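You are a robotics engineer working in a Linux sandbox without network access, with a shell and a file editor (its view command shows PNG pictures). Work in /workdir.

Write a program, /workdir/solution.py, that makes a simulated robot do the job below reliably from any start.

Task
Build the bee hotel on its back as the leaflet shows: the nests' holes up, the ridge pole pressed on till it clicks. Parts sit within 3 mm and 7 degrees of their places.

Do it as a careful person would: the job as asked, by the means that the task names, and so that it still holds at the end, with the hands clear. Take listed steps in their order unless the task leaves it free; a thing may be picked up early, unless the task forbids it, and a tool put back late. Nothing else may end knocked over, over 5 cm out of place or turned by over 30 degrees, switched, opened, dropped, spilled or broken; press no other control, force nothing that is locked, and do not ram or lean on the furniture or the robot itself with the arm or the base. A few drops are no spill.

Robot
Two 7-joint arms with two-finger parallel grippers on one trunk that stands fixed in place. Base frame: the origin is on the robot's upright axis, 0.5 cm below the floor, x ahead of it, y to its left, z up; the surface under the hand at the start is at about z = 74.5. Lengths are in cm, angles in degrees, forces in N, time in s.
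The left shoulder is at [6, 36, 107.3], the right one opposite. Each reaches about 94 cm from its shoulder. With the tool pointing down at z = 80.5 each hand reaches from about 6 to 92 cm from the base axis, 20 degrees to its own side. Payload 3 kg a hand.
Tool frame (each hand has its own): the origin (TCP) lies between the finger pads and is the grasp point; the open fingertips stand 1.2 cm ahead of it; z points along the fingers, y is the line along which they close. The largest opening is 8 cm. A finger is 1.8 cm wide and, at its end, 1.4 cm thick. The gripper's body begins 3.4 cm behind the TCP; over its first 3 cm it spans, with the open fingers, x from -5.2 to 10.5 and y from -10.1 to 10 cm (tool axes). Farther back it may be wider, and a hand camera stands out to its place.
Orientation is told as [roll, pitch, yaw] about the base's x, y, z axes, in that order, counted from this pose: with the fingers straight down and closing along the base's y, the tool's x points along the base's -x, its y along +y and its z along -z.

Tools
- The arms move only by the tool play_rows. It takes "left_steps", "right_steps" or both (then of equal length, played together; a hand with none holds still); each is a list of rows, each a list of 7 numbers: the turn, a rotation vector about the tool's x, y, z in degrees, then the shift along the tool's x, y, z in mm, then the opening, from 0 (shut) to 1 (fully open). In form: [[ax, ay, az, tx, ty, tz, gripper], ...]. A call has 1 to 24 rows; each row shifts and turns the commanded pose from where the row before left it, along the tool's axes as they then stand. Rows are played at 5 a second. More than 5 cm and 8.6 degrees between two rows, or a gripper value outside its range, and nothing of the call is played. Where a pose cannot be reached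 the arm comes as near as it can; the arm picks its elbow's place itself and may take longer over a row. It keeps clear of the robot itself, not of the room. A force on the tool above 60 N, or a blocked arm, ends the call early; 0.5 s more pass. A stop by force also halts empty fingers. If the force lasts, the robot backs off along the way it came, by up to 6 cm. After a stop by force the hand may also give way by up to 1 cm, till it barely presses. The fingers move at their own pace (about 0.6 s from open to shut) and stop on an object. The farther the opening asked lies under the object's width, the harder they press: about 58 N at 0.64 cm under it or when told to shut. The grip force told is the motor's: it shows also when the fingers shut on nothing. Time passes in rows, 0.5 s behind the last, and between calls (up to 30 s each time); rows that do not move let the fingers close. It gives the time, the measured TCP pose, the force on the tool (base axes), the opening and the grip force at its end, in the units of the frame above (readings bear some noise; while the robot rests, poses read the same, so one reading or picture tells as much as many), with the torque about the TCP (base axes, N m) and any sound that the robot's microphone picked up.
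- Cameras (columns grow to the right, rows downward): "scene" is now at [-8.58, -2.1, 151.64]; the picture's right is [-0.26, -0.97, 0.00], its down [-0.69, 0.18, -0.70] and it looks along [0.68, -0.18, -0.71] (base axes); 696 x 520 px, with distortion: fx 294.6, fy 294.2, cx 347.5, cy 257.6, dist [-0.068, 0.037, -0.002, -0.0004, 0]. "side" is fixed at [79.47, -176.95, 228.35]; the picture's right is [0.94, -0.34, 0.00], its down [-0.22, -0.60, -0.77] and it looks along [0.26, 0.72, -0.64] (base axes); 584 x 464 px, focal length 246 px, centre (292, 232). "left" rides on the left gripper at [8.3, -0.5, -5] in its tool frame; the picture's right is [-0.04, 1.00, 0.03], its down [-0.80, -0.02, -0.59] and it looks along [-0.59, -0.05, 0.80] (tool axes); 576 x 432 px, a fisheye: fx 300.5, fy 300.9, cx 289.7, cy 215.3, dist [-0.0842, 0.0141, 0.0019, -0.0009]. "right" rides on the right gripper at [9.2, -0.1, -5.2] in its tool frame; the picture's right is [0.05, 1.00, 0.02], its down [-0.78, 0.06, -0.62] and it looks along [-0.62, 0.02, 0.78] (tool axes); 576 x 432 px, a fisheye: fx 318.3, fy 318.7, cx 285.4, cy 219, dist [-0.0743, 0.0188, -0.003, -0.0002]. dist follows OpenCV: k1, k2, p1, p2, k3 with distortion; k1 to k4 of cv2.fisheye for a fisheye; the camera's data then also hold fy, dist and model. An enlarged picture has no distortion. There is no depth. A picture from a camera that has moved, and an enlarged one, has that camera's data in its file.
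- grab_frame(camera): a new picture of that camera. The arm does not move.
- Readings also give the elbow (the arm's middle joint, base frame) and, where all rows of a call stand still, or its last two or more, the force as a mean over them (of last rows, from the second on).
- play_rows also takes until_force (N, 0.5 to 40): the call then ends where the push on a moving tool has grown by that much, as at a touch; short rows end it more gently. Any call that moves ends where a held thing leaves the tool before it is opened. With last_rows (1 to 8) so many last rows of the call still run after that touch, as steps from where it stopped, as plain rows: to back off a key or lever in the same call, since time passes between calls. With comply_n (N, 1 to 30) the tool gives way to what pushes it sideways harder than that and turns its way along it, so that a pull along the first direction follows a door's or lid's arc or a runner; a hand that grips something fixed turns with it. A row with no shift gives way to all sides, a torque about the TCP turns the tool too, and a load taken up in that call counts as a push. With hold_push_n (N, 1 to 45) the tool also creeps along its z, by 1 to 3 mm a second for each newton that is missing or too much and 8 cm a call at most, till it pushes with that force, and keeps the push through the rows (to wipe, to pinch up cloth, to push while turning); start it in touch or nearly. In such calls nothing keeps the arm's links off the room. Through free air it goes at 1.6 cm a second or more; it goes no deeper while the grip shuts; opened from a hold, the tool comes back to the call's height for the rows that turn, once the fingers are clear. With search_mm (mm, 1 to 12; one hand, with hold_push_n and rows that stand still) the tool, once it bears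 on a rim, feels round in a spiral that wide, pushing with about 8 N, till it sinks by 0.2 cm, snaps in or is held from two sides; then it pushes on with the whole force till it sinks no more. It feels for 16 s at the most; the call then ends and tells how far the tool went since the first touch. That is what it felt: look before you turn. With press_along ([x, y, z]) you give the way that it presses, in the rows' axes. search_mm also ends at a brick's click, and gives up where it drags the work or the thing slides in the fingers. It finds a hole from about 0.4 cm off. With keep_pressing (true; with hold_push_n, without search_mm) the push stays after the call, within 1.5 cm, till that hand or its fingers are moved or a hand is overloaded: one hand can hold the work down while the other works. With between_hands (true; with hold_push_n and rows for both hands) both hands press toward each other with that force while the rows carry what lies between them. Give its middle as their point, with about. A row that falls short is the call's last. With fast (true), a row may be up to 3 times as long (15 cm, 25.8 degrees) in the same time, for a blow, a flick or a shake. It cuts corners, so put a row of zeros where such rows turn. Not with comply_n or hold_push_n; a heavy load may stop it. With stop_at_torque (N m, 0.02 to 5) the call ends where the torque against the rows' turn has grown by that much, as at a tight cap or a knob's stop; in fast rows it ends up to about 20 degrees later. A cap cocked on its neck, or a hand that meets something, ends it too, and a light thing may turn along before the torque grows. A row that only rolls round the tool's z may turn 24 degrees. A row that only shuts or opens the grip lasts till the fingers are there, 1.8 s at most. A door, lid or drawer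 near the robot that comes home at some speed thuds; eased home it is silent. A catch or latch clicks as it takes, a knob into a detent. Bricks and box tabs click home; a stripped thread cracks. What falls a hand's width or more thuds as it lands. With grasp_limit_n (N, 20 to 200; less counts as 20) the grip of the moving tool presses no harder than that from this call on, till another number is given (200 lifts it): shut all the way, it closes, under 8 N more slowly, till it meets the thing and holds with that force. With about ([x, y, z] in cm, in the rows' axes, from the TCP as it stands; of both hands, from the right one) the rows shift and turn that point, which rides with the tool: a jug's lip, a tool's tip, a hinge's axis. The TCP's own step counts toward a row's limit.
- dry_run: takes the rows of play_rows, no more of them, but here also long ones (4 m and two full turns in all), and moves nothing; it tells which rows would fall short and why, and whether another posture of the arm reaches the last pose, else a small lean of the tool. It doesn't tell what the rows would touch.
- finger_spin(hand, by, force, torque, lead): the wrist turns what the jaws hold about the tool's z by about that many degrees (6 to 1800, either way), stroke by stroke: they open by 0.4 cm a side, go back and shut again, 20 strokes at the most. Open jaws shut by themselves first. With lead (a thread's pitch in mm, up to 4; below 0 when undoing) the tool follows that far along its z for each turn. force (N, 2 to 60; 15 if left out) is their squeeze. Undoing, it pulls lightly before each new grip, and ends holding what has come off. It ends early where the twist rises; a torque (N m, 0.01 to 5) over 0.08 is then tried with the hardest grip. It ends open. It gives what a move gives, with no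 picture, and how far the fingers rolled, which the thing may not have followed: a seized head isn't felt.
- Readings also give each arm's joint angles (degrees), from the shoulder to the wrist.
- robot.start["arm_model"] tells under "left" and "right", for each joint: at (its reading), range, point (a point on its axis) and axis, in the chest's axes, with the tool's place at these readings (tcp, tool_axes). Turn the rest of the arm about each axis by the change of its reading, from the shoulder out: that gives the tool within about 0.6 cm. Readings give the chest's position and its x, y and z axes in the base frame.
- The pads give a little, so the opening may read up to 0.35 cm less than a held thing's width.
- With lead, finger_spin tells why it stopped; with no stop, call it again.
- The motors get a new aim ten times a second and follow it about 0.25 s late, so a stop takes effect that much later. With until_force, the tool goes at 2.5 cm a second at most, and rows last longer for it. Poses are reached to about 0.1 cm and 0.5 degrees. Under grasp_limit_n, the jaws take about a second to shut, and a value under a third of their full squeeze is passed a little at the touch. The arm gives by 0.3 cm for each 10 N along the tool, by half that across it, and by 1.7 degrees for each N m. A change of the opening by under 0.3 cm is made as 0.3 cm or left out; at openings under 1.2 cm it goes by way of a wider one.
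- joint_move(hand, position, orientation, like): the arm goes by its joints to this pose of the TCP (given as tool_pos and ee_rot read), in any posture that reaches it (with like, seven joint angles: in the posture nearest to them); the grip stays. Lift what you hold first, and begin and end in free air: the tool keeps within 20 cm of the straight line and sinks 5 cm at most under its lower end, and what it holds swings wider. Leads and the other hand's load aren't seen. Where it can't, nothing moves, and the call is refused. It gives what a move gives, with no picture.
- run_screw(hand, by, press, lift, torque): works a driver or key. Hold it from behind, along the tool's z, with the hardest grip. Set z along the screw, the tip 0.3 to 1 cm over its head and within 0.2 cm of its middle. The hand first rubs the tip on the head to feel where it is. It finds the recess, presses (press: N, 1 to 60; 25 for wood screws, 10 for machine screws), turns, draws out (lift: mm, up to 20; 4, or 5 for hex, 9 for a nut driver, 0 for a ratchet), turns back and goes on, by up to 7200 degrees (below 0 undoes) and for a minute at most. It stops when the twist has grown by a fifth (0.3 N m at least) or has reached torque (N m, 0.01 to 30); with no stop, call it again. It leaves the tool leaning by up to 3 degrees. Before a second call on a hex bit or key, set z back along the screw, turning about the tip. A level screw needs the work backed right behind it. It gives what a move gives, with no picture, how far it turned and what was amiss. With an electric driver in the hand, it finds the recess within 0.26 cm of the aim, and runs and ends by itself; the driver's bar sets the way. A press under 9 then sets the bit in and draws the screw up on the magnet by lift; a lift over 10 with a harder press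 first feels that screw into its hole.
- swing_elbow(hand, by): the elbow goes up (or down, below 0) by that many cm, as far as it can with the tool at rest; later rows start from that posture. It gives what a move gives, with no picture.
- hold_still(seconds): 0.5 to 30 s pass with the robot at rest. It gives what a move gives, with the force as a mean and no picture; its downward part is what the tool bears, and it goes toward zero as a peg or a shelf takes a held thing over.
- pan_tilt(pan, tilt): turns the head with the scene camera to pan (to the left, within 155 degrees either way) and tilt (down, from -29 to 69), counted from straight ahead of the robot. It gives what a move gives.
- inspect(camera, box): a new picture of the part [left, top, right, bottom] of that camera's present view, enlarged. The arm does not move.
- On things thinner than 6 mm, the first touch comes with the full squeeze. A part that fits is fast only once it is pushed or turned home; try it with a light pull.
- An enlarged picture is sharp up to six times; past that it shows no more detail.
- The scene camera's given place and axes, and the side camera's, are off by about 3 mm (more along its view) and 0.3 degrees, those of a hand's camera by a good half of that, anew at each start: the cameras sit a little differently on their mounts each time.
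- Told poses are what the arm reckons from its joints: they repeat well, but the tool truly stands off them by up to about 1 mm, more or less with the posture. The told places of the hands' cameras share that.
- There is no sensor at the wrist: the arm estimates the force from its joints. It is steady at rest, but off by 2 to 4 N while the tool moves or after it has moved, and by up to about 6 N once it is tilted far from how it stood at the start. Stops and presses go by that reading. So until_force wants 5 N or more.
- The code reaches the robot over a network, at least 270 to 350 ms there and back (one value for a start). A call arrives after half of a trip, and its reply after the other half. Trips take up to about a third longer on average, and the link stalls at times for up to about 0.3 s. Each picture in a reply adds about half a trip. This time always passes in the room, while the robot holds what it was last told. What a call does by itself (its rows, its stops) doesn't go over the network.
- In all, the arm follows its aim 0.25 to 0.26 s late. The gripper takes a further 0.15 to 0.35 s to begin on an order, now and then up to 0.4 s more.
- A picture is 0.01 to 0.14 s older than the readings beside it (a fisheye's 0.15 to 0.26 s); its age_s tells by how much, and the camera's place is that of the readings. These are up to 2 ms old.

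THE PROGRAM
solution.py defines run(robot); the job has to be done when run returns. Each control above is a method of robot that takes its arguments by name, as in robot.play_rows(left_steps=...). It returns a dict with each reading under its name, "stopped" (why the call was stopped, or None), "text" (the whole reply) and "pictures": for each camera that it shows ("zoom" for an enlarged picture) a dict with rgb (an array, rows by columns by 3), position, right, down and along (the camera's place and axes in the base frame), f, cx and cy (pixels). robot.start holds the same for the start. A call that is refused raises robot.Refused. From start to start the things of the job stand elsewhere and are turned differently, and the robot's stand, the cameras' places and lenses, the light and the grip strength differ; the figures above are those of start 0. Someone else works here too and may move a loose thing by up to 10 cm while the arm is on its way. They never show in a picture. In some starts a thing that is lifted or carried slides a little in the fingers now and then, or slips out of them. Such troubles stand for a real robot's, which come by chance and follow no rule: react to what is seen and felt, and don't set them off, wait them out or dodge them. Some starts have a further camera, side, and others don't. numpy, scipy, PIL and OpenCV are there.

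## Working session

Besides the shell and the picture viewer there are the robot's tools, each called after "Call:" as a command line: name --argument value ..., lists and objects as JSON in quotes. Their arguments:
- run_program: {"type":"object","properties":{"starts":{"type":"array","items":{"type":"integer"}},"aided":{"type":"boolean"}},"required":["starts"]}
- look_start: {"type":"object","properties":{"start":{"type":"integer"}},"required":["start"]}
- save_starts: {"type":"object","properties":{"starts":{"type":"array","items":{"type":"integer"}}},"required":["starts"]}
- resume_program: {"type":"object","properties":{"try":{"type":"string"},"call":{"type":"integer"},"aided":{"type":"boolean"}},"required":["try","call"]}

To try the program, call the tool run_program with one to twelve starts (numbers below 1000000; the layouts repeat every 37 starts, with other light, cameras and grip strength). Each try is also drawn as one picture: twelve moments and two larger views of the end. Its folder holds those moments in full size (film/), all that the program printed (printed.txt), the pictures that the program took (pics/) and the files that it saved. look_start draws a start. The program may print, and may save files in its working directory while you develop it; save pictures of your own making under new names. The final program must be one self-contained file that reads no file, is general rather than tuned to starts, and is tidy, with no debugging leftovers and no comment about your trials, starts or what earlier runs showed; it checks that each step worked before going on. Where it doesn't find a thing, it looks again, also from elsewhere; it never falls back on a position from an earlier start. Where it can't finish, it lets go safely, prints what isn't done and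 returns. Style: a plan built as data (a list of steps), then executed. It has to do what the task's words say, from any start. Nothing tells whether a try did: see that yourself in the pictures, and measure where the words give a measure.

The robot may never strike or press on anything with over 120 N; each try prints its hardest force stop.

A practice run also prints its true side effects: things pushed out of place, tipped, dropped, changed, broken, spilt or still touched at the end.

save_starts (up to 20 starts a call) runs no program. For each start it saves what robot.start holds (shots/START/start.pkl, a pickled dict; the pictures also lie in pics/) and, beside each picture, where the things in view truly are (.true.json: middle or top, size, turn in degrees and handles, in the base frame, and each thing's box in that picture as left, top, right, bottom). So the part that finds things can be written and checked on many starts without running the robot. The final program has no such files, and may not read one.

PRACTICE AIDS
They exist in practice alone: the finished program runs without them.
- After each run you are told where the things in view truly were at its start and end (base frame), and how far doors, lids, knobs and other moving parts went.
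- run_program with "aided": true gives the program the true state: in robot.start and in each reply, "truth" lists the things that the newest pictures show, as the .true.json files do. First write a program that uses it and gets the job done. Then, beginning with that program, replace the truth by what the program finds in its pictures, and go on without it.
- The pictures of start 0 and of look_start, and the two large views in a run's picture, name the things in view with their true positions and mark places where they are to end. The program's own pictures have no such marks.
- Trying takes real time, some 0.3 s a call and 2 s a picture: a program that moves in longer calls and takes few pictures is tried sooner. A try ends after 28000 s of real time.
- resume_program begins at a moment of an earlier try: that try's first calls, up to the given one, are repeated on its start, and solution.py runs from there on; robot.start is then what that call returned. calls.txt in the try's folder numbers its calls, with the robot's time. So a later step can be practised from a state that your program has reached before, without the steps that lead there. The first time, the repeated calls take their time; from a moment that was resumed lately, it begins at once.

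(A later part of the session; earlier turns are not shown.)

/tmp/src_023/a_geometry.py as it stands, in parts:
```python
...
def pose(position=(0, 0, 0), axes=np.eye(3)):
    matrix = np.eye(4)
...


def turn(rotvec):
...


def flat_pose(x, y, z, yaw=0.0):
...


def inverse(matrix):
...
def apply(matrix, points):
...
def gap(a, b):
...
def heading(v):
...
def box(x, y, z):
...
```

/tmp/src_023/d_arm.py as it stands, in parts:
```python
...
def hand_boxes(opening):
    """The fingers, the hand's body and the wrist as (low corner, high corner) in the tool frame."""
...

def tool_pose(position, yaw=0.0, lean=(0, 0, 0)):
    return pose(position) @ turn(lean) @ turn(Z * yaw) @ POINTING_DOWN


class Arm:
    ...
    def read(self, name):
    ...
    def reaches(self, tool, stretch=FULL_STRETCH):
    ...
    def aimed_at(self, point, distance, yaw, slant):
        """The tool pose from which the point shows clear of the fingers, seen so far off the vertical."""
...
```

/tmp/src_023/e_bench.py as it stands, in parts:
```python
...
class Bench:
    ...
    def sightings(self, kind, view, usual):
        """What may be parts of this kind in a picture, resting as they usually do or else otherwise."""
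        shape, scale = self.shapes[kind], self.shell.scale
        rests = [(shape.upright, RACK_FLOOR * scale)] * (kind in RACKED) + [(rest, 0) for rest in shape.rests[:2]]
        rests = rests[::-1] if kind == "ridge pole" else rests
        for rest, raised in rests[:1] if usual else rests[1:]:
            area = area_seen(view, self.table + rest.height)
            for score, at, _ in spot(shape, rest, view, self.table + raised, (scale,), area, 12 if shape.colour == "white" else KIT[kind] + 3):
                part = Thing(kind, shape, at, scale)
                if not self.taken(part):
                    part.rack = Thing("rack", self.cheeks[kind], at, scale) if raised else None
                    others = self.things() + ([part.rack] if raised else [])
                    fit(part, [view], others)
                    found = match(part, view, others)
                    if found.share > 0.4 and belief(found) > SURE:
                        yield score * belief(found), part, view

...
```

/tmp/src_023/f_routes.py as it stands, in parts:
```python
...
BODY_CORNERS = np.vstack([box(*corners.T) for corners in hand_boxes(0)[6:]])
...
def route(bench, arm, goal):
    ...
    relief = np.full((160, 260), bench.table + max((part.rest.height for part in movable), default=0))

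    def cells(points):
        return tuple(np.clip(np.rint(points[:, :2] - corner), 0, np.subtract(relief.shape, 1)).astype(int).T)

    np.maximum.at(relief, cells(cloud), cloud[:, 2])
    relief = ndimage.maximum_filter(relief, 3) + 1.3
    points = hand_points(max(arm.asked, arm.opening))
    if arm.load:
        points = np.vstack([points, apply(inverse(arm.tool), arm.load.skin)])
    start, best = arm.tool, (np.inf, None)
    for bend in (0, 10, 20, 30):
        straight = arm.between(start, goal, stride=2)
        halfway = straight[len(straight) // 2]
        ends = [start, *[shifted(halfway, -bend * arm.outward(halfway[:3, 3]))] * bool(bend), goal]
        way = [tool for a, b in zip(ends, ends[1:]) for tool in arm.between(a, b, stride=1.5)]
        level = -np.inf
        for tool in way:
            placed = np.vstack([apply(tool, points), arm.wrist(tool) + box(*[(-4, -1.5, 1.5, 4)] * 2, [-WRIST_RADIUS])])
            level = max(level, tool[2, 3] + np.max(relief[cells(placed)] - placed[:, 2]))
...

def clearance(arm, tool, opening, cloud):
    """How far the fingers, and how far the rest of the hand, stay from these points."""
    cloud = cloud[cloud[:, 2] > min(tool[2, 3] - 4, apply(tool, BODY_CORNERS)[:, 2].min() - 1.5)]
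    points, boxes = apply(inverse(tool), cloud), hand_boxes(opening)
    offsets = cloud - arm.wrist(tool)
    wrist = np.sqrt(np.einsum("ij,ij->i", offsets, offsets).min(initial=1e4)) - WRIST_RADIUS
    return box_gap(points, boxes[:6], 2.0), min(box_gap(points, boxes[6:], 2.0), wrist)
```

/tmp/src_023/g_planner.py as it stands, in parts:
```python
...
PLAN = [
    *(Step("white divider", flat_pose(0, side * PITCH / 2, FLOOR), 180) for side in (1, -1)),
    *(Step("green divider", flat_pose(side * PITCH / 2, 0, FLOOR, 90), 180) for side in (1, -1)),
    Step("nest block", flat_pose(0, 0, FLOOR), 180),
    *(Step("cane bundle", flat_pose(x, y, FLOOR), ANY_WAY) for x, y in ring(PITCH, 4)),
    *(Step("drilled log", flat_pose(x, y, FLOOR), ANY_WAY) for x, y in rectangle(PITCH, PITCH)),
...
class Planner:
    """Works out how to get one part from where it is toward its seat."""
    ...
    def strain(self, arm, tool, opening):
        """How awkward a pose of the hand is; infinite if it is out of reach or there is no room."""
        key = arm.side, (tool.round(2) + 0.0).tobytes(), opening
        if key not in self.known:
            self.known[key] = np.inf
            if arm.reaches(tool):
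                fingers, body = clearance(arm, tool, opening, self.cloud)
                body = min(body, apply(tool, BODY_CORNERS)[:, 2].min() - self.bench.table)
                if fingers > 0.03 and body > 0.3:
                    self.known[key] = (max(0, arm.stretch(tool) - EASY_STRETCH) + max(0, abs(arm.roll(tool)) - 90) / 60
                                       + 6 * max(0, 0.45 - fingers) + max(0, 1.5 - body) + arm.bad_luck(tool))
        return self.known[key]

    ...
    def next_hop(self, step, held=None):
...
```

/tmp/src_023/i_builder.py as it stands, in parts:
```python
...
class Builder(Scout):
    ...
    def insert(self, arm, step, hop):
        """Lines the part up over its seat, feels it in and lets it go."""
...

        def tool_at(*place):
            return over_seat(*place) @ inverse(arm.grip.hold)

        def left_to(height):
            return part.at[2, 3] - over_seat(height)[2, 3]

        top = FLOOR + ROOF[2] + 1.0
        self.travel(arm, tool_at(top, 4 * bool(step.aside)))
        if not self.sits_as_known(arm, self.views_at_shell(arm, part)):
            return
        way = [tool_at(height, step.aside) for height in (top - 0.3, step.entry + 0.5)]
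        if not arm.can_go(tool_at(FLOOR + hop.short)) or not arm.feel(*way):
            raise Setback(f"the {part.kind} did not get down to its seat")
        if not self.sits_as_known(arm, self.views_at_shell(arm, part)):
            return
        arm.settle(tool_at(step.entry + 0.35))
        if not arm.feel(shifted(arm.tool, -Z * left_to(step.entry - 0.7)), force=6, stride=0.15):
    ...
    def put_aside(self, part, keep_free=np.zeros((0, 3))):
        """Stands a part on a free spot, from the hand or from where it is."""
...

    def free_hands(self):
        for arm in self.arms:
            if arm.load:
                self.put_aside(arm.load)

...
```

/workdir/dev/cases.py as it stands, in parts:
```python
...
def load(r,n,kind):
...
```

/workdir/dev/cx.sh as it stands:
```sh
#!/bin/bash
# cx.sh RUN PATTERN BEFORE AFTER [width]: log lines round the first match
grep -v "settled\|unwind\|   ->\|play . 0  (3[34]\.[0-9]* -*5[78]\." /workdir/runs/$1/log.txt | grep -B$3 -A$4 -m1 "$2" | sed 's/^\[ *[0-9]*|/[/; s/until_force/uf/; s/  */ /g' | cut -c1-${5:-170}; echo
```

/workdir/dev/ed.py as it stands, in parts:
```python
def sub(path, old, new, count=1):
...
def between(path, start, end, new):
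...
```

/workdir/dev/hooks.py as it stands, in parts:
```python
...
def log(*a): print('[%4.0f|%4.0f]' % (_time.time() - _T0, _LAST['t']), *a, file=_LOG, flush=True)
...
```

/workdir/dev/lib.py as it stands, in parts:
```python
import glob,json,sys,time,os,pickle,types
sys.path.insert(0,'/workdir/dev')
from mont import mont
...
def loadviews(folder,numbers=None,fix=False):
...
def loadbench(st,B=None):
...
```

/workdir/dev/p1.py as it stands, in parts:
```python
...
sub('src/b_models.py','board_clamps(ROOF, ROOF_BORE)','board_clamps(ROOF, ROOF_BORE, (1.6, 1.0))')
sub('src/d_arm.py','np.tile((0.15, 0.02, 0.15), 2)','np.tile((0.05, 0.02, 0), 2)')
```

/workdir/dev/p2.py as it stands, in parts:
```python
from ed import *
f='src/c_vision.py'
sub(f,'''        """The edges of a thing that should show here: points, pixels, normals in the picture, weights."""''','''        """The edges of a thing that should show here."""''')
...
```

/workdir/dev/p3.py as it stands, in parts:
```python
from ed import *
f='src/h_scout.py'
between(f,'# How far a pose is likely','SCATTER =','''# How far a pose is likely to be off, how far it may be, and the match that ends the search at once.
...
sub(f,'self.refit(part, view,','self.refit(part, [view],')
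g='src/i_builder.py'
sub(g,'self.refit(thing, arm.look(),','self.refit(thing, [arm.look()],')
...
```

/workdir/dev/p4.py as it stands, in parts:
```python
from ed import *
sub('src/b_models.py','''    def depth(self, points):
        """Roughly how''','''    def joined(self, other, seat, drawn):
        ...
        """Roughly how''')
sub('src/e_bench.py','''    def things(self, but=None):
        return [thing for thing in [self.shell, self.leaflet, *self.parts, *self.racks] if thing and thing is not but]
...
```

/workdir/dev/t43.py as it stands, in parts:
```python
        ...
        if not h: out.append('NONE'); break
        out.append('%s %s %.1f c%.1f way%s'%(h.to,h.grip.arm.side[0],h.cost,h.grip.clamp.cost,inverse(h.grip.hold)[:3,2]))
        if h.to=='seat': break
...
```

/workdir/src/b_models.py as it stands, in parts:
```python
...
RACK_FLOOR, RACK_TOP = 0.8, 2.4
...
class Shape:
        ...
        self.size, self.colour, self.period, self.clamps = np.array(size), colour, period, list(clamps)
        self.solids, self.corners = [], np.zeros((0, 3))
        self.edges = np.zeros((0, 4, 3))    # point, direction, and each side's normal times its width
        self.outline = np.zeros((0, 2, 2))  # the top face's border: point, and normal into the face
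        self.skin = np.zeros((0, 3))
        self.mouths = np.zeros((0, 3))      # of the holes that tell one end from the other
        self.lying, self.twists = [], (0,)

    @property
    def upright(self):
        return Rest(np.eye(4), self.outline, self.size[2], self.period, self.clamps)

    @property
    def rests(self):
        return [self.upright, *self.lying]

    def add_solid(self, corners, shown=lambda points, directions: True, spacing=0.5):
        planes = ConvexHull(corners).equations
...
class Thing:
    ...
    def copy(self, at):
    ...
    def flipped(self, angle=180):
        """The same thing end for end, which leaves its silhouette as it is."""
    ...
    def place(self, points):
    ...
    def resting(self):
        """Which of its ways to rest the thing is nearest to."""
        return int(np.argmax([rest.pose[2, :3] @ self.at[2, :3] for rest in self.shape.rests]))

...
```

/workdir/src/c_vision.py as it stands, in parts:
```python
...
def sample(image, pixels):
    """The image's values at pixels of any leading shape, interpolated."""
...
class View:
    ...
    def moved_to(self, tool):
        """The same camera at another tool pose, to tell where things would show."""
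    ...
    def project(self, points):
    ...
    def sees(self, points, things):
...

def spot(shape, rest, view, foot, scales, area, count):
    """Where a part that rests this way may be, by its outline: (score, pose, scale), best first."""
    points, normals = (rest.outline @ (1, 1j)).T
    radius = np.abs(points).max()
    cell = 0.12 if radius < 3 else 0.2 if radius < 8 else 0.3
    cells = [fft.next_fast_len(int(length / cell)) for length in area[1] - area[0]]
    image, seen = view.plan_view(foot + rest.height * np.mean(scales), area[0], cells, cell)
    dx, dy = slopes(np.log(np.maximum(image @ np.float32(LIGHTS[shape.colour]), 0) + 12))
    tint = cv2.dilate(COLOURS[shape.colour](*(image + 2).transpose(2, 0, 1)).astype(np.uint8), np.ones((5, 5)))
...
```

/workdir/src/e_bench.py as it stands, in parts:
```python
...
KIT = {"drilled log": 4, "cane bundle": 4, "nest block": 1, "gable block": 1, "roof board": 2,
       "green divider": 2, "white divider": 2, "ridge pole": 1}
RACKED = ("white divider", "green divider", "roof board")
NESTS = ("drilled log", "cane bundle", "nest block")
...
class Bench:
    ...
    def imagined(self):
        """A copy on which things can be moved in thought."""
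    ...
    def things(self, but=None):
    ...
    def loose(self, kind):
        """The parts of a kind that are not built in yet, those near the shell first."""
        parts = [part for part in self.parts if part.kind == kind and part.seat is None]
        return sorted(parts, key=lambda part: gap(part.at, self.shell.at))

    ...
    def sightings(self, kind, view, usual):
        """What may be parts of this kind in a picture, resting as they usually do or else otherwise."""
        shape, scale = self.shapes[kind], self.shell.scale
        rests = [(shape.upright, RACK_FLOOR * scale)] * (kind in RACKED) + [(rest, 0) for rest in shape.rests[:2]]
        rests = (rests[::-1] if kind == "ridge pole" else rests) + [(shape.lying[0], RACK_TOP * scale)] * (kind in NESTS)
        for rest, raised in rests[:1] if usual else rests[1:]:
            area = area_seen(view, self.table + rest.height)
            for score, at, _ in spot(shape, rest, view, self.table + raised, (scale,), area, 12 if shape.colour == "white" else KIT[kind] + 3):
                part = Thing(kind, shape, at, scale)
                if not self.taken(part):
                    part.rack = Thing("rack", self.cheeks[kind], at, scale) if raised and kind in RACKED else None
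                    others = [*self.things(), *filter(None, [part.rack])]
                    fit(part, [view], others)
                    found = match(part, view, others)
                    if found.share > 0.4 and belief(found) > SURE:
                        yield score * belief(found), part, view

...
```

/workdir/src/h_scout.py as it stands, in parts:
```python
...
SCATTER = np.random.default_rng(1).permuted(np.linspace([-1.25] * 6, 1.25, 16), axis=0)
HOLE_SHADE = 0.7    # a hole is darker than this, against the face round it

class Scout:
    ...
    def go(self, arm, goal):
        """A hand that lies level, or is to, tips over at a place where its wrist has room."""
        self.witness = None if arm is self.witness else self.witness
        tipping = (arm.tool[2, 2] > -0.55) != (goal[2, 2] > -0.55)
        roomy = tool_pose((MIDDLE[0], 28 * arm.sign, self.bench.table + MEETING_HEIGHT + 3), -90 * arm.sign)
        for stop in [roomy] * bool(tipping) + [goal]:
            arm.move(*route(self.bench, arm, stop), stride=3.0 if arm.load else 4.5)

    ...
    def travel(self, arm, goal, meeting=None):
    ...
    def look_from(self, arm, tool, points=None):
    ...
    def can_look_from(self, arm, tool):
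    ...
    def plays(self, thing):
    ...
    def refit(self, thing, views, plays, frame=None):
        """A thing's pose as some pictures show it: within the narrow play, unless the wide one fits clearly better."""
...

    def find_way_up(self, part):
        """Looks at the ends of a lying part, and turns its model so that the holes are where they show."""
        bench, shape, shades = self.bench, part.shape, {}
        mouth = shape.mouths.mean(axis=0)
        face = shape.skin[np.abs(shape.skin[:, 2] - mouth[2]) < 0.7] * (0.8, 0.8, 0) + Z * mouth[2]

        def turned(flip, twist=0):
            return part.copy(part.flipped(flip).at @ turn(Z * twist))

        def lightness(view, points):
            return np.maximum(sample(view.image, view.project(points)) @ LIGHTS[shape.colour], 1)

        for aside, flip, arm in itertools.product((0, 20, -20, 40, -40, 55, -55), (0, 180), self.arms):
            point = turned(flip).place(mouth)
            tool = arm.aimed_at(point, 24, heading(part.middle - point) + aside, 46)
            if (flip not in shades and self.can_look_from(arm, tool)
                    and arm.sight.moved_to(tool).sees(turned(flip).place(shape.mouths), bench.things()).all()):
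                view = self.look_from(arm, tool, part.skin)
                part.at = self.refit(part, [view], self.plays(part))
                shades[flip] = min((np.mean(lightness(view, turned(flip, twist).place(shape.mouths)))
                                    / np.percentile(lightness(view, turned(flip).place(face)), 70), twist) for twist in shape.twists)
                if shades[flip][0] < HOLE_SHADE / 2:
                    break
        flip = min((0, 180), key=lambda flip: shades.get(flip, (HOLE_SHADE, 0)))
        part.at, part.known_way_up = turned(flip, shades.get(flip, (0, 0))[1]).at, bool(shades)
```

View /workdir/pics/m2.png

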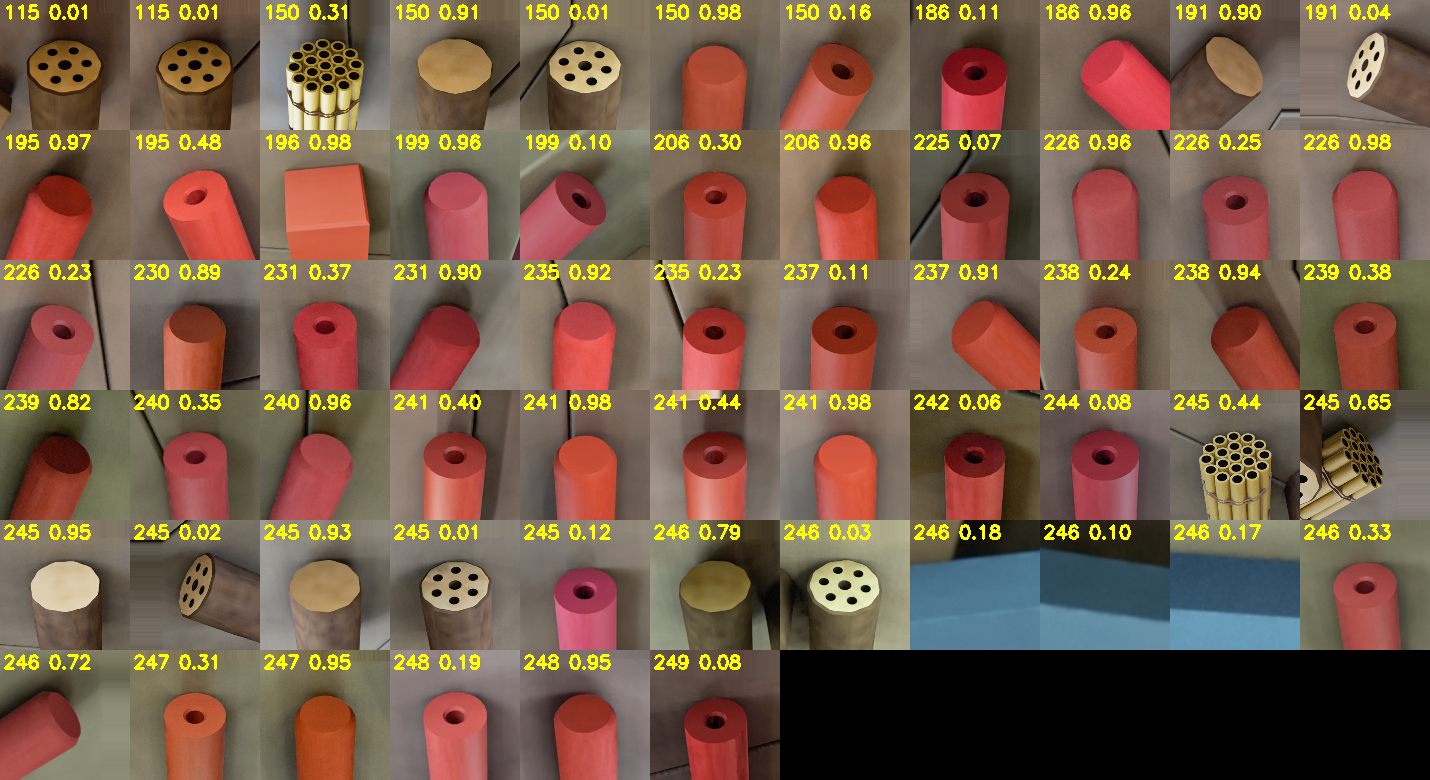

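```bash
cd /workdir && cat > /tmp/e5.py <<'EOF'
import sys; sys.path.insert(0,'/workdir/dev')
from ed import *
between('src/h_scout.py','    def find_way_up(self','','''    def find_way_up(self, part):
        """Looks at the ends of a part, and turns its model so that the holes are where they show."""
        shape, shades = part.shape, {}
        for aside, flip, arm in itertools.product((0, 20, -20, 40, -40, 55, -55), (0, 180), self.arms):
            mouths = part.flipped(flip).place(shape.mouths)
            tool = arm.aimed_at(mouths.mean(axis=0), 24, heading(part.middle - mouths.mean(axis=0)) + aside, 46)
            if flip not in shades and self.can_look_from(arm, tool) and arm.sight.moved_to(tool).sees(mouths, self.bench.things()).all():
                view = self.look_from(arm, tool, part.skin)
                part.at = self.refit(part, [view], self.plays(part))
                shades[flip] = min((hole_shade(part.copy(part.flipped(flip).at @ turn(Z * twist)), view), twist) for twist in shape.twists)
                if shades[flip][0] < HOLE_SHADE / 2:
                    break
        flip = min((0, 180), key=lambda flip: shades.get(flip, (HOLE_SHADE, 0)))
        part.at, part.known_way_up = part.flipped(flip).at @ turn(Z * shades.get(flip, (0, 0))[1]), bool(shades)


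''')
sub('src/h_scout.py','HOLE_SHADE = 0.7    # a hole is darker than this, against the face round it','HOLE_SHADE = 0.6    # a hole is less like the face round it than this')
sub('src/c_vision.py','''def spot(shape''','''def hole_shade(thing, view):
    """How much the spots where a thing's holes would be look like the face round them, from 0 to 1."""
    mouths, skin = thing.shape.mouths, thing.shape.skin
    face = skin[np.abs(skin[:, 2] - mouths[0, 2]) < 0.7] * (0.8, 0.8, 0) + Z * mouths[0, 2]
    spots = mouths + box((-0.1, 0, 0.1), (-0.1, 0, 0.1), np.linspace(-0.3, 0.3, 5))[:, None]
    face, spots = (np.log(sample(view.image, view.project(thing.place(points))) + 10) for points in (face, spots))
    return np.exp(-np.abs(spots.mean(axis=1) - np.median(face, axis=0)).max())


def spot(shape''')
EOF
python /tmp/e5.py; cd dev; python - <<'EOF'
import re
s=open('t44.py').read()
s=re.sub(r"            sh=min\(np.mean.*\n","            sh=min(hole_shade(q.copy(q.at@turn(Z*t)),v) for t in shape.twists); print(r[-3:]+m[1][0],'%.2f'%sh,end='; ')\n",s)
open('t44.py','w').write(s)
EOF
python t44.py $(cd ../runs; ls -d 02[0235]_* 017_start15[03] 015_start115)
```

```text
115d 0.09; 115d 0.10; 150c 0.32; 150d 0.93; 150d 0.06; 150r 0.95; 150r 0.23; 186r 0.21; 186r 0.95; 191d 0.91; 191d 0.08; 195r 0.87; 195r 0.28; 196n 0.95; 199r 0.97; 199r 0.19; 206r 0.32; 206r 0.86; 225r 0.16; 226r 0.91; 226r 0.28; 226r 0.93; 226r 0.26; 230r 0.92; 231r 0.30; 231r 0.89; 235r 0.95; 235r 0.27; 237r 0.19; 237r 0.93; 238r 0.27; 238r 0.86; 239r 0.32; 239r 0.88; 240r 0.28; 240r 0.90; 241r 0.32; 241r 0.90; 241r 0.38; 241r 0.96; 242r 0.20; 244r 0.15; 245c 0.54; 245c 0.52; 245d 0.92; 245d 0.11; 245d 0.94; 245d 0.07; 245r 0.18; 246d 0.86; 246d 0.07; 246r 0.19; 246r 0.24; 246r 0.24; 246r 0.28; 246r 0.74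; 247r 0.19; 247r 0.90; 248r 0.17; 248r 0.96; 249r 0.19; 
```

```bash
cd /workdir && dev/cx.sh 025_start251 'fell short' 8 22 260; grep -n "unwind\|   ->" runs/025_start251/log.txt | tail -8 | cut -c1-120
```

```text
[ 863] STEP [14] roof board
[ 863] hop [50.37 56.32 78.45] ('seat', 'left', 'cost 2.1 short 0.00', 'pitch 0', '(5.84 10.46 1.40|yaw 148.0 tilt 0.0)')
[ 869] refit roof board v101 [ 0.05 -0.08 0.03] [0.5 0. 0. ] [1. 0.99 1. ] 98
[ 873] play l 11 {'uf': 8.0} (50.46 56.22 81.85|yaw -83.5 tilt 0.5) F [-0.7 -1.7 -1.5] open 2.85 
[ 875] play l 0 (50.47 56.22 81.86|yaw -83.6 tilt 0.5) F [-0.6 -1.6 -1.6] open 1.33 
[ 877] hop [50.45 56.24 80.97] ('seat', 'left', 'cost 2.1 short 0.00', 'pitch 1', '(5.84 10.46 1.40|yaw 148.0 tilt 0.0)')
[ 882] play l 22 (83.96 15.43 90.75|yaw -97.2 tilt 0.3) F [-0.9 -1.2 -1.7] open 1.33 {'left hand out of reach, approached as far as the arm can': 'row 21 (row 21: the arm is stretched; short by 3.1 cm and 1.0 degrees)'}
[ 884] play l 2 (83.87 15.36 90.71|yaw -97.2 tilt 0.2) F [-1.1 -0.8 -1.9] open 1.33 {'left hand out of reach, approached as far as the arm can': 'row 1 (row 1: the arm is stretched; short by 1.5 cm and 0.0 degrees)'}
[ 884] !! build v101 Setback the left arm fell short
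[ 884] !!! RECOVER Setback the left arm fell short
[ 885] play l 0 (83.87 15.38 90.72|yaw -97.2 tilt 0.2) F [-1.1 -0.7 -1.8] open 1.33 
[ 886] STEP [14] roof board
[ 886] hop [83.88 15.38 87.37] ('seat', 'left', 'cost 3.0 short 0.00', 'pitch 0', '(5.84 10.46 1.40|yaw -32.0 tilt 0.0)')
[ 892] play l 21 (83.95 14.96 90.77|yaw -45.1 tilt 0.5) F [ 0.2 -0.6 -2.5] open 1.33 {'left hand out of reach, approached as far as the arm can': 'row 4 (row 4: the arm is stretched; short by 0.3 cm and 4.0 degrees)'}
[ 892] !! build v101 Setback the left arm fell short
[ 892] !!! RECOVER Setback the left arm fell short
[ 893] play l 0 (83.95 14.93 90.79|yaw -45.2 tilt 0.5) F [-0.1 -0.8 -2.3] open 1.33 
[ 894] STEP [14] roof board
[ 894] hop [83.98 14.93 87.44] ('seat', 'left', 'cost 3.0 short 0.00', 'pitch -0', '(5.84 10.46 1.40|yaw -32.0 tilt 0.0)')
[ 896] play l 20 (83.89 14.90 90.76|yaw -34.8 tilt 0.3) F [ 0.4 -1.3 -1.5] open 1.33 {'left hand out of reach, approached as far as the arm can': 'row 3 (row 3: the arm is stretched; short by 0.3 cm and 4.0 degrees)'}
[ 897] play l 16 (83.89 14.70 90.74|yaw -23.4 tilt 0.4) F [-0.6 -0.4 -1.8] open 1.33 {'left hand out of reach, approached as far as the arm can': 'row 2 (row 2: the arm is stretched; short by 0.3 cm and 4.0 degrees)'}
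[ 897] !! build v101 Setback the left arm fell short
[ 897] !!! RECOVER Setback the left arm fell short
[ 898] play l 0 (83.89 14.72 90.75|yaw -23.5 tilt 0.4) F [-0.6 -0.3 -1.8] open 1.33 
[ 900] aside roof board [83.92 14.72 87.4 ]
[ 904] refit roof board v102 [-0.12 -0.01 0.08] [0.1 0. 0.1] [0.88 0.99 0.94] 104
[ 910] play l 23 {'uf': 6} (55.96 -0.01 81.05|yaw -19.9 tilt 0.4) F [-0.5 -1.1 -1.7] open 1.33 TOUCH 
[ 910] let go at (7.51 -18.91 0.05|yaw -134.5 tilt 0.4) F [-0.5 -1.1 -1.7]
[ 912] play l 0 (55.96 -0.01 81.06|yaw -19.9 tilt 0.4) F [-0.4 -1.1 -1.9] open 2.85 
[ 914] STEP [14] roof board
[ 914] hop [56.05 -0.04 77.62] ('seat', 'left', 'cost 2.8 short 0.00', 'pitch -12', '(5.84 10.46 1.40|yaw 148.0 tilt 0.0)')

115:[ 602| 392]   unwind left [-10.8 -40.7 -22.  144.4 -14.9  74.6 -23.6]
117:[ 603| 395]    -> [-36.6 -36.7  -1.2 144.6  -1.   72.1 -37. ]
208:[ 765| 588]   unwind left [-62.7 -38.8  20.2 144.   13.1  73.7 -50.7]
210:[ 767| 591]    -> [-36.7 -36.7  -1.3 144.6  -0.7  72.1 -37.6]
231:[ 800| 635]   unwind right [ -6.2 -41.2 -25.9 143.9 -17.6  75.1 -21.7]
233:[ 802| 638]    -> [-36.3 -36.9  -1.6 144.8  -0.9  71.7 -37.6]
432:[1123|1002]   unwind left [-15.5 -39.  -18.9 144.5 -12.1  73.1 -27. ]
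434:[1124|1006]    -> [-36.6 -36.8  -1.5 144.7  -0.7  71.9 -37.6]
```

```bash
cd /workdir && python - <<'EOF'
import sys; sys.path.insert(0,'/workdir/dev')
from ed import *
sub('src/i_builder.py','''        self.travel(arm, tool_at(top, 4 * bool(step.aside)))
''','''        self.travel(arm, tool_at(top, 4 * bool(step.aside and arm.reaches(tool_at(top, 5)))))
''')
EOF
dev/cx.sh 025_start250 'slipped' 7 3 150; for r in 245 246; do grep -v "settled\|unwind\|   ->" runs/025_start$r/log.txt | grep -B3 '!! .*slipped' | sed 's/^\[ *[0-9]*|/[/; s/  */ /g' | cut -c1-140; done; grep -n -B3 -A3 " 65[01]\.[0-9] s" runs/025_start250/calls.txt | cut -c1-200
```

```text
[ 638] proud 0.01
[ 638] STEP [11] drilled log
[ 638] hop [ 41.71 -40.32 76.88] ('seat', 'right', 'cost 0.5 short 0.35', 'pitch -0', '(4.80 4.80 1.40|yaw 120.0 tilt 0.0)')
[ 642] refit drilled log v90 [-0.04 0.01 -0.01] [0. 0. 0.7] [0.71 0.99 1. ] 148
[ 647] play r 11 {'uf': 8.0} (41.65 -40.32 79.55|yaw 113.2 tilt 0.2) F [-0.1 -1.3 0.7] open 5.38 
[ 649] play r 0 (41.66 -40.31 79.55|yaw 113.2 tilt 0.2) F [ 0. -1.1 0.9] open 3.93 
[ 650] hop [ 41.72 -40.28 79.41] ('seat', 'right', 'cost 0.5 short 0.35', 'pitch -0', '(4.80 4.80 1.40|yaw 120.0 tilt 0.0)')
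[ 650] !! build v90 Lost the drilled log slipped out of the fingers
[ 650] !!! RECOVER Lost the drilled log slipped out of the fingers
[ 654] play r 0 (43.19 -39.83 88.89|yaw 114.4 tilt 0.3) F [ 0.3 -0.8 0.2] open 3.33 
[ 820] survey done; missing {'drilled log': 1}

[ 612] play r 12 {'until_force': 8.0} (73.13 -56.09 80.00|yaw 92.2 tilt 0.1) F [ 0.6 -1.8 0.9] open 5.07 
[ 614] play r 0 (73.13 -56.09 80.01|yaw 92.2 tilt 0.1) F [ 0.6 -1.8 1.1] open 3.64 
[ 616] hop [ 73.11 -56.09 79.93] ('seat', 'right', 'cost 0.5 short 0.35', 'pitch -0', '(-0.00 -4.80 1.40|yaw 30.0 tilt 0.0)')
[ 616] !! build v80 Lost the cane bundle slipped out of the fingers
[ 616] !!! RECOVER Lost the cane bundle slipped out of the fingers
--
[ 801] refit drilled log v101 [0. 0.1 0. ] [ 0. -0. -0.3] [0.89 1. 1. ] 149
[ 806] play r 11 {'until_force': 8.0} (65.13 -29.83 80.13|yaw 87.3 tilt 0.1) F [ 0.5 -0.2 1.2] open 5.12 
[ 808] play r 0 (65.13 -29.83 80.13|yaw 87.3 tilt 0.1) F [ 0.6 -0.2 1.4] open 3.65 
[ 808] !! build v101 Lost the drilled log slipped out of the fingers
[ 808] !!! RECOVER Lost the drilled log slipped out of the fingers
--
[ 872] play r 11 {'until_force': 8.0} (65.53 -29.88 80.04|yaw 81.5 tilt 0.2) F [-0.8 -1.4 0.4] open 5.1 
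[ 875] play r 0 (65.54 -29.89 80.05|yaw 81.5 tilt 0.1) F [-0.9 -1.5 0.5] open 3.65 
[ 876] hop [ 65.53 -29.87 80.02] ('seat', 'right', 'cost 0.5 short 0.35', 'pitch 0', '(-4.80 -4.80 1.40|yaw 0.0 tilt 0.0)')
[ 876] !! build v112 Lost the drilled log slipped out of the fingers
[ 876] !!! RECOVER Lost the drilled log slipped out of the fingers
--
[1159] play r 12 {'until_force': 8.0} (49.83 -47.04 80.05|yaw 100.2 tilt 0.1) F [ 0.3 -2.1 1.1] open 5.12 
[1161] play r 0 (49.82 -47.04 80.06|yaw 100.2 tilt 0.1) F [ 0.3 -2.1 1.2] open 3.63 
[1163] hop [ 49.83 -47.06 80. ] ('seat', 'right', 'cost 0.5 short 0.35', 'pitch -0', '(-4.80 4.80 1.40|yaw 90.0 tilt 0.0)')
[1163] !! build v146 Lost the drilled log slipped out of the fingers
[1163] !!! RECOVER Lost the drilled log slipped out of the fingers
[ 658] play r 12 {'until_force': 8.0} (49.89 -11.17 79.16|yaw 100.6 tilt 0.4) F [ 0.4 -0.7 0.5] open 5.15 
[ 660] play r 0 (49.89 -11.18 79.17|yaw 100.6 tilt 0.4) F [ 0.2 -0.9 0.7] open 3.65 
[ 662] hop [ 49.87 -11.27 79.12] ('seat', 'right', 'cost 0.5 short 0.35', 'pitch 0', '(-4.80 -4.80 1.40|yaw 180.0 tilt 0.0)')
[ 662] !! build v85 Lost the drilled log slipped out of the fingers
[ 662] !!! RECOVER Lost the drilled log slipped out of the fingers
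--
[1415] play l 11 {'until_force': 8.0} (70.08 37.75 81.33|yaw -91.8 tilt 0.2) F [ 0.5 0.5 -0.3] open 2.77 
[1416] play l 0 (70.07 37.76 81.34|yaw -91.8 tilt 0.2) F [ 0.2 0.5 -0.2] open 1.25 
[1418] hop [70.06 37.76 80.6 ] ('seat', 'left', 'cost 0.0 short 0.00', 'pitch 0', '(-5.84 10.46 1.40|yaw -148.0 tilt 0.0)')
[1418] !! build v178 Lost the roof board slipped out of the fingers
[1418] !!! RECOVER Lost the roof board slipped out of the fingers
--
[1620] play r 11 {'until_force': 8.0} (51.98 -18.35 75.22|yaw 140.1 tilt 12.1) F [ 0.7 -0.4 -1.3] open 7.97 
[1621] play r 0 (51.98 -18.35 75.24|yaw 140.4 tilt 12.1) F [ 0.9 -0.4 1. ] open 7.12 
[1623] hop [ 53.98 -20.09 76.87] ('hand', 'right', 'cost 5.5 short 0.00', 'pitch 12', '(54.00 0.00 96.62|yaw -168.0 tilt 0.0)')
[1627] !! build v203 Lost the roof board slipped out of the fingers
[1627] !!! RECOVER Lost the roof board slipped out of the fingers
300-300 643.4 s dry_run
301-301 646.8 s play_rows
302-302 648.6 s play_rows
303:303 650.4 s play_rows
304-304 652.1 s play_rows
305-305 653.3 s play_rows
306-306 654.5 s play_rows
```

```bash
cd /workdir && dev/cx.sh 025_start246 'v118 Lost' 4 42 150 | grep -v "RECOVER\|STEP\|play . 0 "; cd dev; python show.py 025_start246 96 107 118 141 142 203
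```

```text
[ 847] survey done; missing {}
[ 871] !! refit v118 Lost the drilled log is not where it should be
[ 979] survey done; missing {}
[1005] refit drilled log v139 [ 0.01 -0.04 0.02] [ 0. 0. -0.3] [0.51 1. 1. ] 150
[1018] refit drilled log v140 [ 0.07 0.13 -0.06] [-0. -0. 0.1] [0.88 0.99 1. ] 87
[1018] bore True (52.01 -16.63 75.43|yaw -171.4 tilt 90.0)
[1018] hop [ 52.47 -19.65 75.43] ('table', 'right', 'cost 12.9 short 0.00', 'pitch 33', '(74.53 -15.01 75.50|yaw 10.0 tilt 90.0)')
[1027] refit drilled log v141 [-0.02 -0.06 0.08] [0. 0. 0.2] [0.63 1. 1. ] 54
[1029] play r 11 {'uf': 8.0} (52.28 -18.19 80.74|yaw 98.5 tilt 33.2) F [-0.6 -0.4 0.4] open 4.4 TOUCH 
[1029] !! build v141 Setback the fingers did not get down beside the drilled log
[1035] hop [ 52.45 -19.71 75.51] ('table', 'right', 'cost 16.0 short 0.00', 'pitch 33', '(70.87 -16.95 75.50|yaw 110.0 tilt 90.0)')
[1040] refit drilled log v142 [ 0. -0.02 0.05] [0. 0. 0.] [0.69 1. 1. ] 54
[1042] play r 12 {'uf': 8.0} (52.35 -18.17 80.75|yaw 98.2 tilt 32.9) F [-0.1 -0.3 2.9] open 5.1 TOUCH 
[1042] !! build v142 Setback the fingers did not get down beside the drilled log
[1048] hop [ 52.45 -19.73 75.56] ('table', 'right', 'cost 15.8 short 0.00', 'pitch -18', '(69.53 -20.65 75.50|yaw 30.0 tilt 90.0)')
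[1055] refit drilled log v143 [ 0.05 0.06 -0.01] [-0. 0. 0.] [0.84 1. 1. ] 57
[1060] play r 12 {'uf': 8.0} (52.46 -19.65 75.44|yaw 8.6 tilt 18.0) F [ 0.1 1.8 -0.3] open 7.5 
[1064] refit drilled log v144 [ 0.08 0.09 -0.01] [-0.4 -0.2 -0.1] [0.68 1. 1. ] 59
[1064] hop [ 52.51 -19.55 78. ] ('table', 'right', 'cost 7.4 short 0.00', 'pitch -18', '(65.66 -19.97 75.50|yaw -50.0 tilt 90.0)')
[1072] refit drilled log v145 [-0.05 0.01 0.02] [-0. -0. 0.2] [0.76 0.97 1. ] 58
[1078] play r 23 {'uf': 6} (68.21 -18.02 75.48|yaw 130.2 tilt 17.8) F [-0.3 -1.1 0.6] open 6.1 TOUCH 
[1078] let go at (17.83 13.83 1.94|yaw 55.6 tilt 89.8) F [-0.3 -1.1 0.6]
[1082] hop [ 57.09 -19.72 76.71] ('seat', 'left', 'cost 0.5 short 0.35', 'pitch -0', '(-4.80 -4.80 1.40|yaw 90.0 tilt 0.0)')
[1097] refit drilled log v146 [ 0.08 0. -0.08] [ 0. -0. 2.1] [0.71 1. 1. ] 148
[1102] play l 12 {'uf': 8.0} (57.21 -19.70 79.11|yaw -5.9 tilt 0.4) F [ 0.6 -0.1 0.3] open 5.08 
[1105] hop [ 57.17 -19.7 79.12] ('seat', 'left', 'cost 0.5 short 0.35', 'pitch -0', '(-4.80 -4.80 1.40|yaw 90.0 tilt 0.0)')
[1109] refit hotel v147 [-0.1 -0.2 -0.06] [0. 0. 0.1] [0.57 0.98 0.86] 352
[1116] witness ('(46.24 -15.47 100.66|yaw 70.0 tilt 40.1)', array([ 23.1, -17.7, 0.5, 154.3, 66.6, 30.6, -102. ]))
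[1116] refit hotel v148 [0.05 0.1 0.08] [-0. 0. 0.] [0.84 0.94 1. ] 520
[1116] refit drilled log v147 [-0.04 -0. -0.02] [0. 0. 0.1] [0.69 1. 0.99] 148 [0.83 1. 0.82] 81
[1120] play l 8 {'uf': 8.0} (54.30 6.57 85.18|yaw -61.5 tilt 0.3) F [-0.3 -2. 0.3] open 3.67 
[1120] refit hotel v149 [-0.01 0. -0.04] [-0. 0. -0.] [0.71 0.99 0.88] 289
```

View /workdir/pics/m.png

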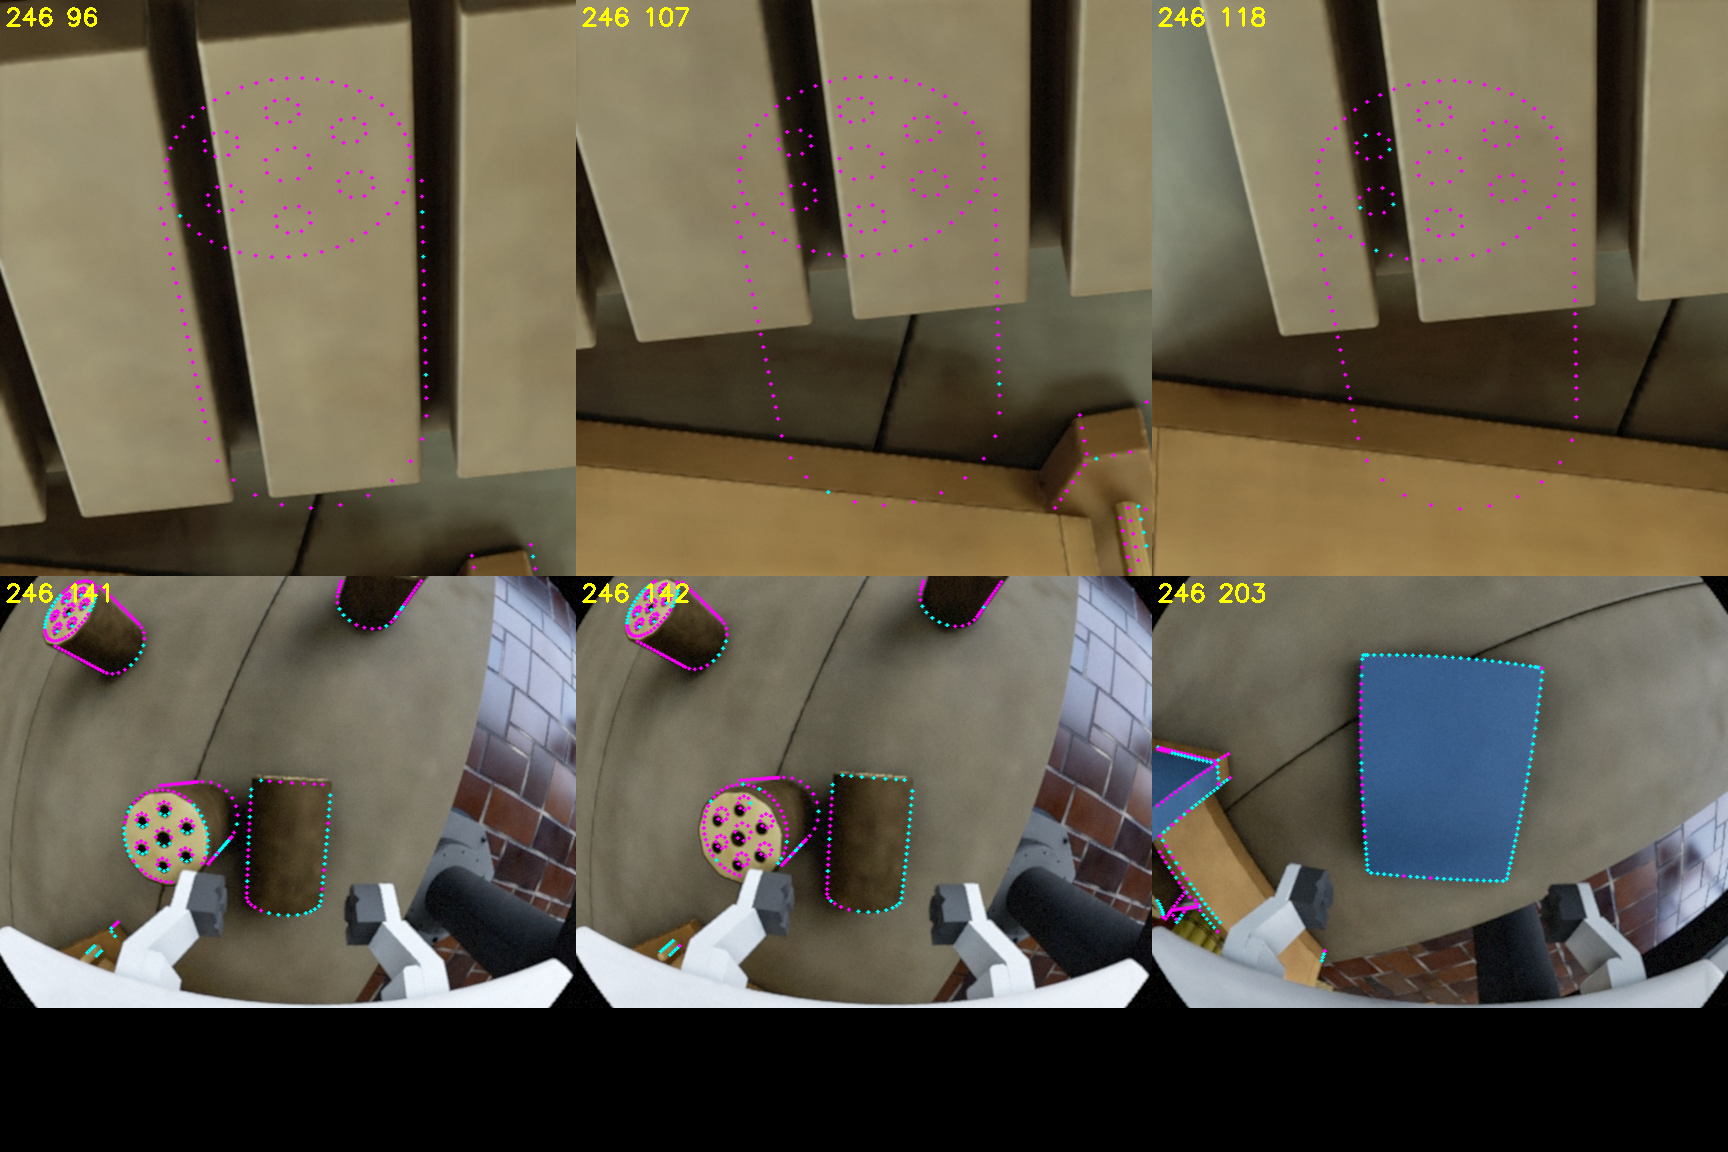

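```bash
cd /workdir && python - <<'EOF'
import sys; sys.path.insert(0,'/workdir/dev')
from ed import *
sub('src/e_bench.py','''        rests = (rests[::-1] if kind == "ridge pole" else rests) + [(shape.lying[0], RACK_TOP * scale)] * (kind in NESTS)
''','''        rests = rests[::-1] if kind == "ridge pole" else rests
''')
sub('src/e_bench.py',' if raised and kind in RACKED else None',' if raised else None')
sub('src/e_bench.py','''not built in yet, those near the shell first."""''','''not built in yet: first those that stand, and those near the shell."""''')
sub('src/e_bench.py','key=lambda part: gap(part.at, self.shell.at))','key=lambda part: (not part.stands, gap(part.at, self.shell.at)))')
between('src/f_routes.py','def clearance(','    offsets = cloud','''def clearance(arm, tool, opening, cloud):
    """How far the fingers on their way down, and how far the rest of the hand, stay from these points."""
    cloud = cloud[cloud[:, 2] > min(tool[2, 3] - 4, apply(tool, BODY_CORNERS)[:, 2].min() - 1.5)]
    passed = cloud[(cloud[:, 2] > tool[2, 3]) & (np.abs(cloud[:, :2] - tool[:2, 3]).max(axis=1) < 7)]
    points, boxes = apply(inverse(tool), np.vstack([cloud, *(passed - Z * by for by in (1.5, 3, 4.5))])), hand_boxes(opening)
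''')
sub('src/i_builder.py','''            if arm.load:
                self.put_aside(arm.load)
''','''            if arm.load:
                arm.load.known_way_up &= arm.load.kind != "ridge pole"
                self.put_aside(arm.load)
''')
sub('src/i_builder.py','''    def free_hands(self):
''','''    def free_hands(self):
        """Puts down what the hands hold; the pole, whose ends are much alike, is to be looked at again."""
''')
EOF
cd dev; cat > t45.py <<'EOF'
# chain of hops for parts that stand on their heads
from lib import *
vs,arms=loadviews('/workdir/runs/025_start249',[116],fix=True); arms=list(arms.values())
B0=loadbench(vs[-1].d['state']); g=B0.loose('ridge pole')[0]; k=B0.parts.index(g); step=PLAN[16]
for yaw in (0,50,100,150):
    B=B0.imagined(); p=B.parts[k]; p.at=flat_pose(56,-45,B.table,yaw); p.at=p.flipped().at; held=None; out=[]; t0=time.time()
    for _ in range(6):
        h=Planner(B,arms,p).next_hop(step,held)
        if not h: out.append('NONE'); break
        out.append('%s %s %.1f c%.1f way%s'%(h.to,h.grip.arm.side[0],h.cost,h.grip.clamp.cost,inverse(h.grip.hold)[:3,2]))
        if h.to=='seat': break
        p.at=h.goal; held=h.next
    print(yaw,'%.0fs'%(time.time()-t0),out,flush=True)
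EOF
python t45.py; cat t10.py; ls ../runs/L | tr '\n' ' '
```

```text
0 1s ['hand r 4.1 c0.0 way[0.98 0.   0.21]', 'seat l 0.7 c0.0 way[ 0.  0. -1.]']
50 11s ['NONE']
100 18s ['NONE']
150 1s ['hand r 1.9 c0.0 way[0.98 0.   0.21]', 'seat l 0.7 c0.0 way[ 0.  0. -1.]']
from lib import *
from t8 import simulate
from plot import plan
ims=[]
for f in sys.argv[1:]:
    st,fx=pickle.load(open(f'/workdir/runs/{f}/bench.pkl','rb')); B=loadbench(st); arms=[OffArm('left'),OffArm('right')]
    B.footprints=np.vstack([B.footprints,B.shell.place(B.shell.shape.corners)[:,:2]])
    t0=time.time(); d=plan_drag(B,arms,PLAN); t1=time.time()-t0
    ims.append(plan(B,[B.shell.copy(d.way[-1]).skin] if d else [],f))
    msg=''
    if d:
        msg='%s %.0f %s %s'%((d.way[-1]-B.shell.at)[:2,3],turn_between(B.shell.at,d.way[-1])[2],d.grip.arm.side,[p.kind[:4] for p in d.in_the_way])
        for p in d.in_the_way:
            P=Planner(B,arms,p,d.swept); h=P.to_table(P.grips(p.at),cheapest)
            if h: p.at=h.goal
            else: msg+=' STUCK'
        B.shift_shell(d.way[-1])
    print(f,'%.0fs'%t1,msg,'|',simulate(B,False),flush=True)
mont(ims,'/workdir/pics/m.png',3,500)
0 1 10 11 12 13 14 15 16 17 18 19 2 20 21 22 23 24 25 26 27 28 29 3 30 31 32 33 34 35 36 4 5 6 7 8 9 
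```

```bash
cd /workdir && python - <<'EOF'
import sys; sys.path.insert(0,'/workdir/dev')
from ed import *
between('src/b_models.py','''        """Which of its ways to rest the thing''','''    @property
    def rest(self)''','''        """Which of its ways to rest the thing is nearest to; on its head, the one that it would fall to away from the robot."""
        up = (-0.02, 0, 1) @ self.at[:3, :3]
        return int(np.argmax([rest.pose[2, :3] @ up for rest in self.shape.rests]))

''')
sub('src/g_planner.py','''            if arm.reaches(tool):
                fingers''','''            if arm.reaches(tool) and (points_down(tool) or tool[2, 3] > self.bench.table + 18):
                fingers''')
sub('src/d_arm.py','''def tool_pose(''','''def points_down(tool):
    return tool[2, 2] < -0.55


def tool_pose(''')
sub('src/h_scout.py','(arm.tool[2, 2] > -0.55) != (goal[2, 2] > -0.55)','points_down(arm.tool) != points_down(goal)')
EOF
cd dev; export OMP_NUM_THREADS=1; python t45.py; (python t10.py L/0 L/1 L/2 L/5 L/6 L/7 > /tmp/a.txt 2>&1 &); timeout 500 python t10.py L/30 L/31 L/32 L/33 L/34 L/35 L/36 | cut -c1-330; cut -c1-330 /tmp/a.txt
```

```text
0 2s ['NONE']
50 2s ['NONE']
100 2s ['NONE']
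150 2s ['NONE']
L/30 23s  | gaL6 ri>t8 ri>h0
L/31 57s [-10.   2.] -30 right ['cane'] | drR4 drR8 ga>t11 gaR4 ri>t7 ri>h0
L/32 40s  | caR4 gaL4 ri>t19~ ri>h3 riL3
L/33 35s [-12.  -2.] 0 right ['dril'] | gaL5 ri>t9 ri>h1
L/34 27s [-6.  4.] -30 left [] | gaL5 ri>h2
L/35 34s  | ga>t18~ gaR4 ri>h1
L/36 47s [-2. -6.] 75 right ['cane'] | drR6 gaL5 ri>t10 ri>h1
L/0 14s  | ga>t10 gaR4 ri>h3
L/1 59s [-10.  -6.] 105 right ['cane', 'dril'] | neR3 ga>t20~ gaL4 ri>t19~ ri>h1
L/2 54s [-8.  0.] 0 right ['dril'] | caR5 ga>t13 gaR4 ri>t14~ ri>h1
L/5 67s [-6. -4.] 30 left [] | drR4 gaL4 ri>t7 ri>h1
L/6 24s [-10.   0.] 15 left ['dril'] | drR10 gaL4 ri>h7 riR4
L/7 48s [-6.  4.] 15 right [] | ga>t14 gaR4 ri>h1
```

```bash
cd /workdir && python - <<'EOF'
import sys; sys.path.insert(0,'/workdir/dev')
from ed import *
sub('src/b_models.py','up = (-0.02, 0, 1) @','up = (0, -0.02 * np.sign(self.at[1, 3]), 1) @')
sub('src/b_models.py','the one that it would fall to away from the robot.','the one that a fall toward the table\'s end would give.')
EOF
cd dev; export OMP_NUM_THREADS=1; python t45.py;  sed -i 's/flat_pose(56,-45,/flat_pose(52,-38,/' t45.py; python t45.py
```

```text
0 3s ['NONE']
50 3s ['NONE']
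100 3s ['NONE']
150 3s ['NONE']
0 3s ['NONE']
50 3s ['NONE']
100 3s ['NONE']
150 3s ['NONE']
```

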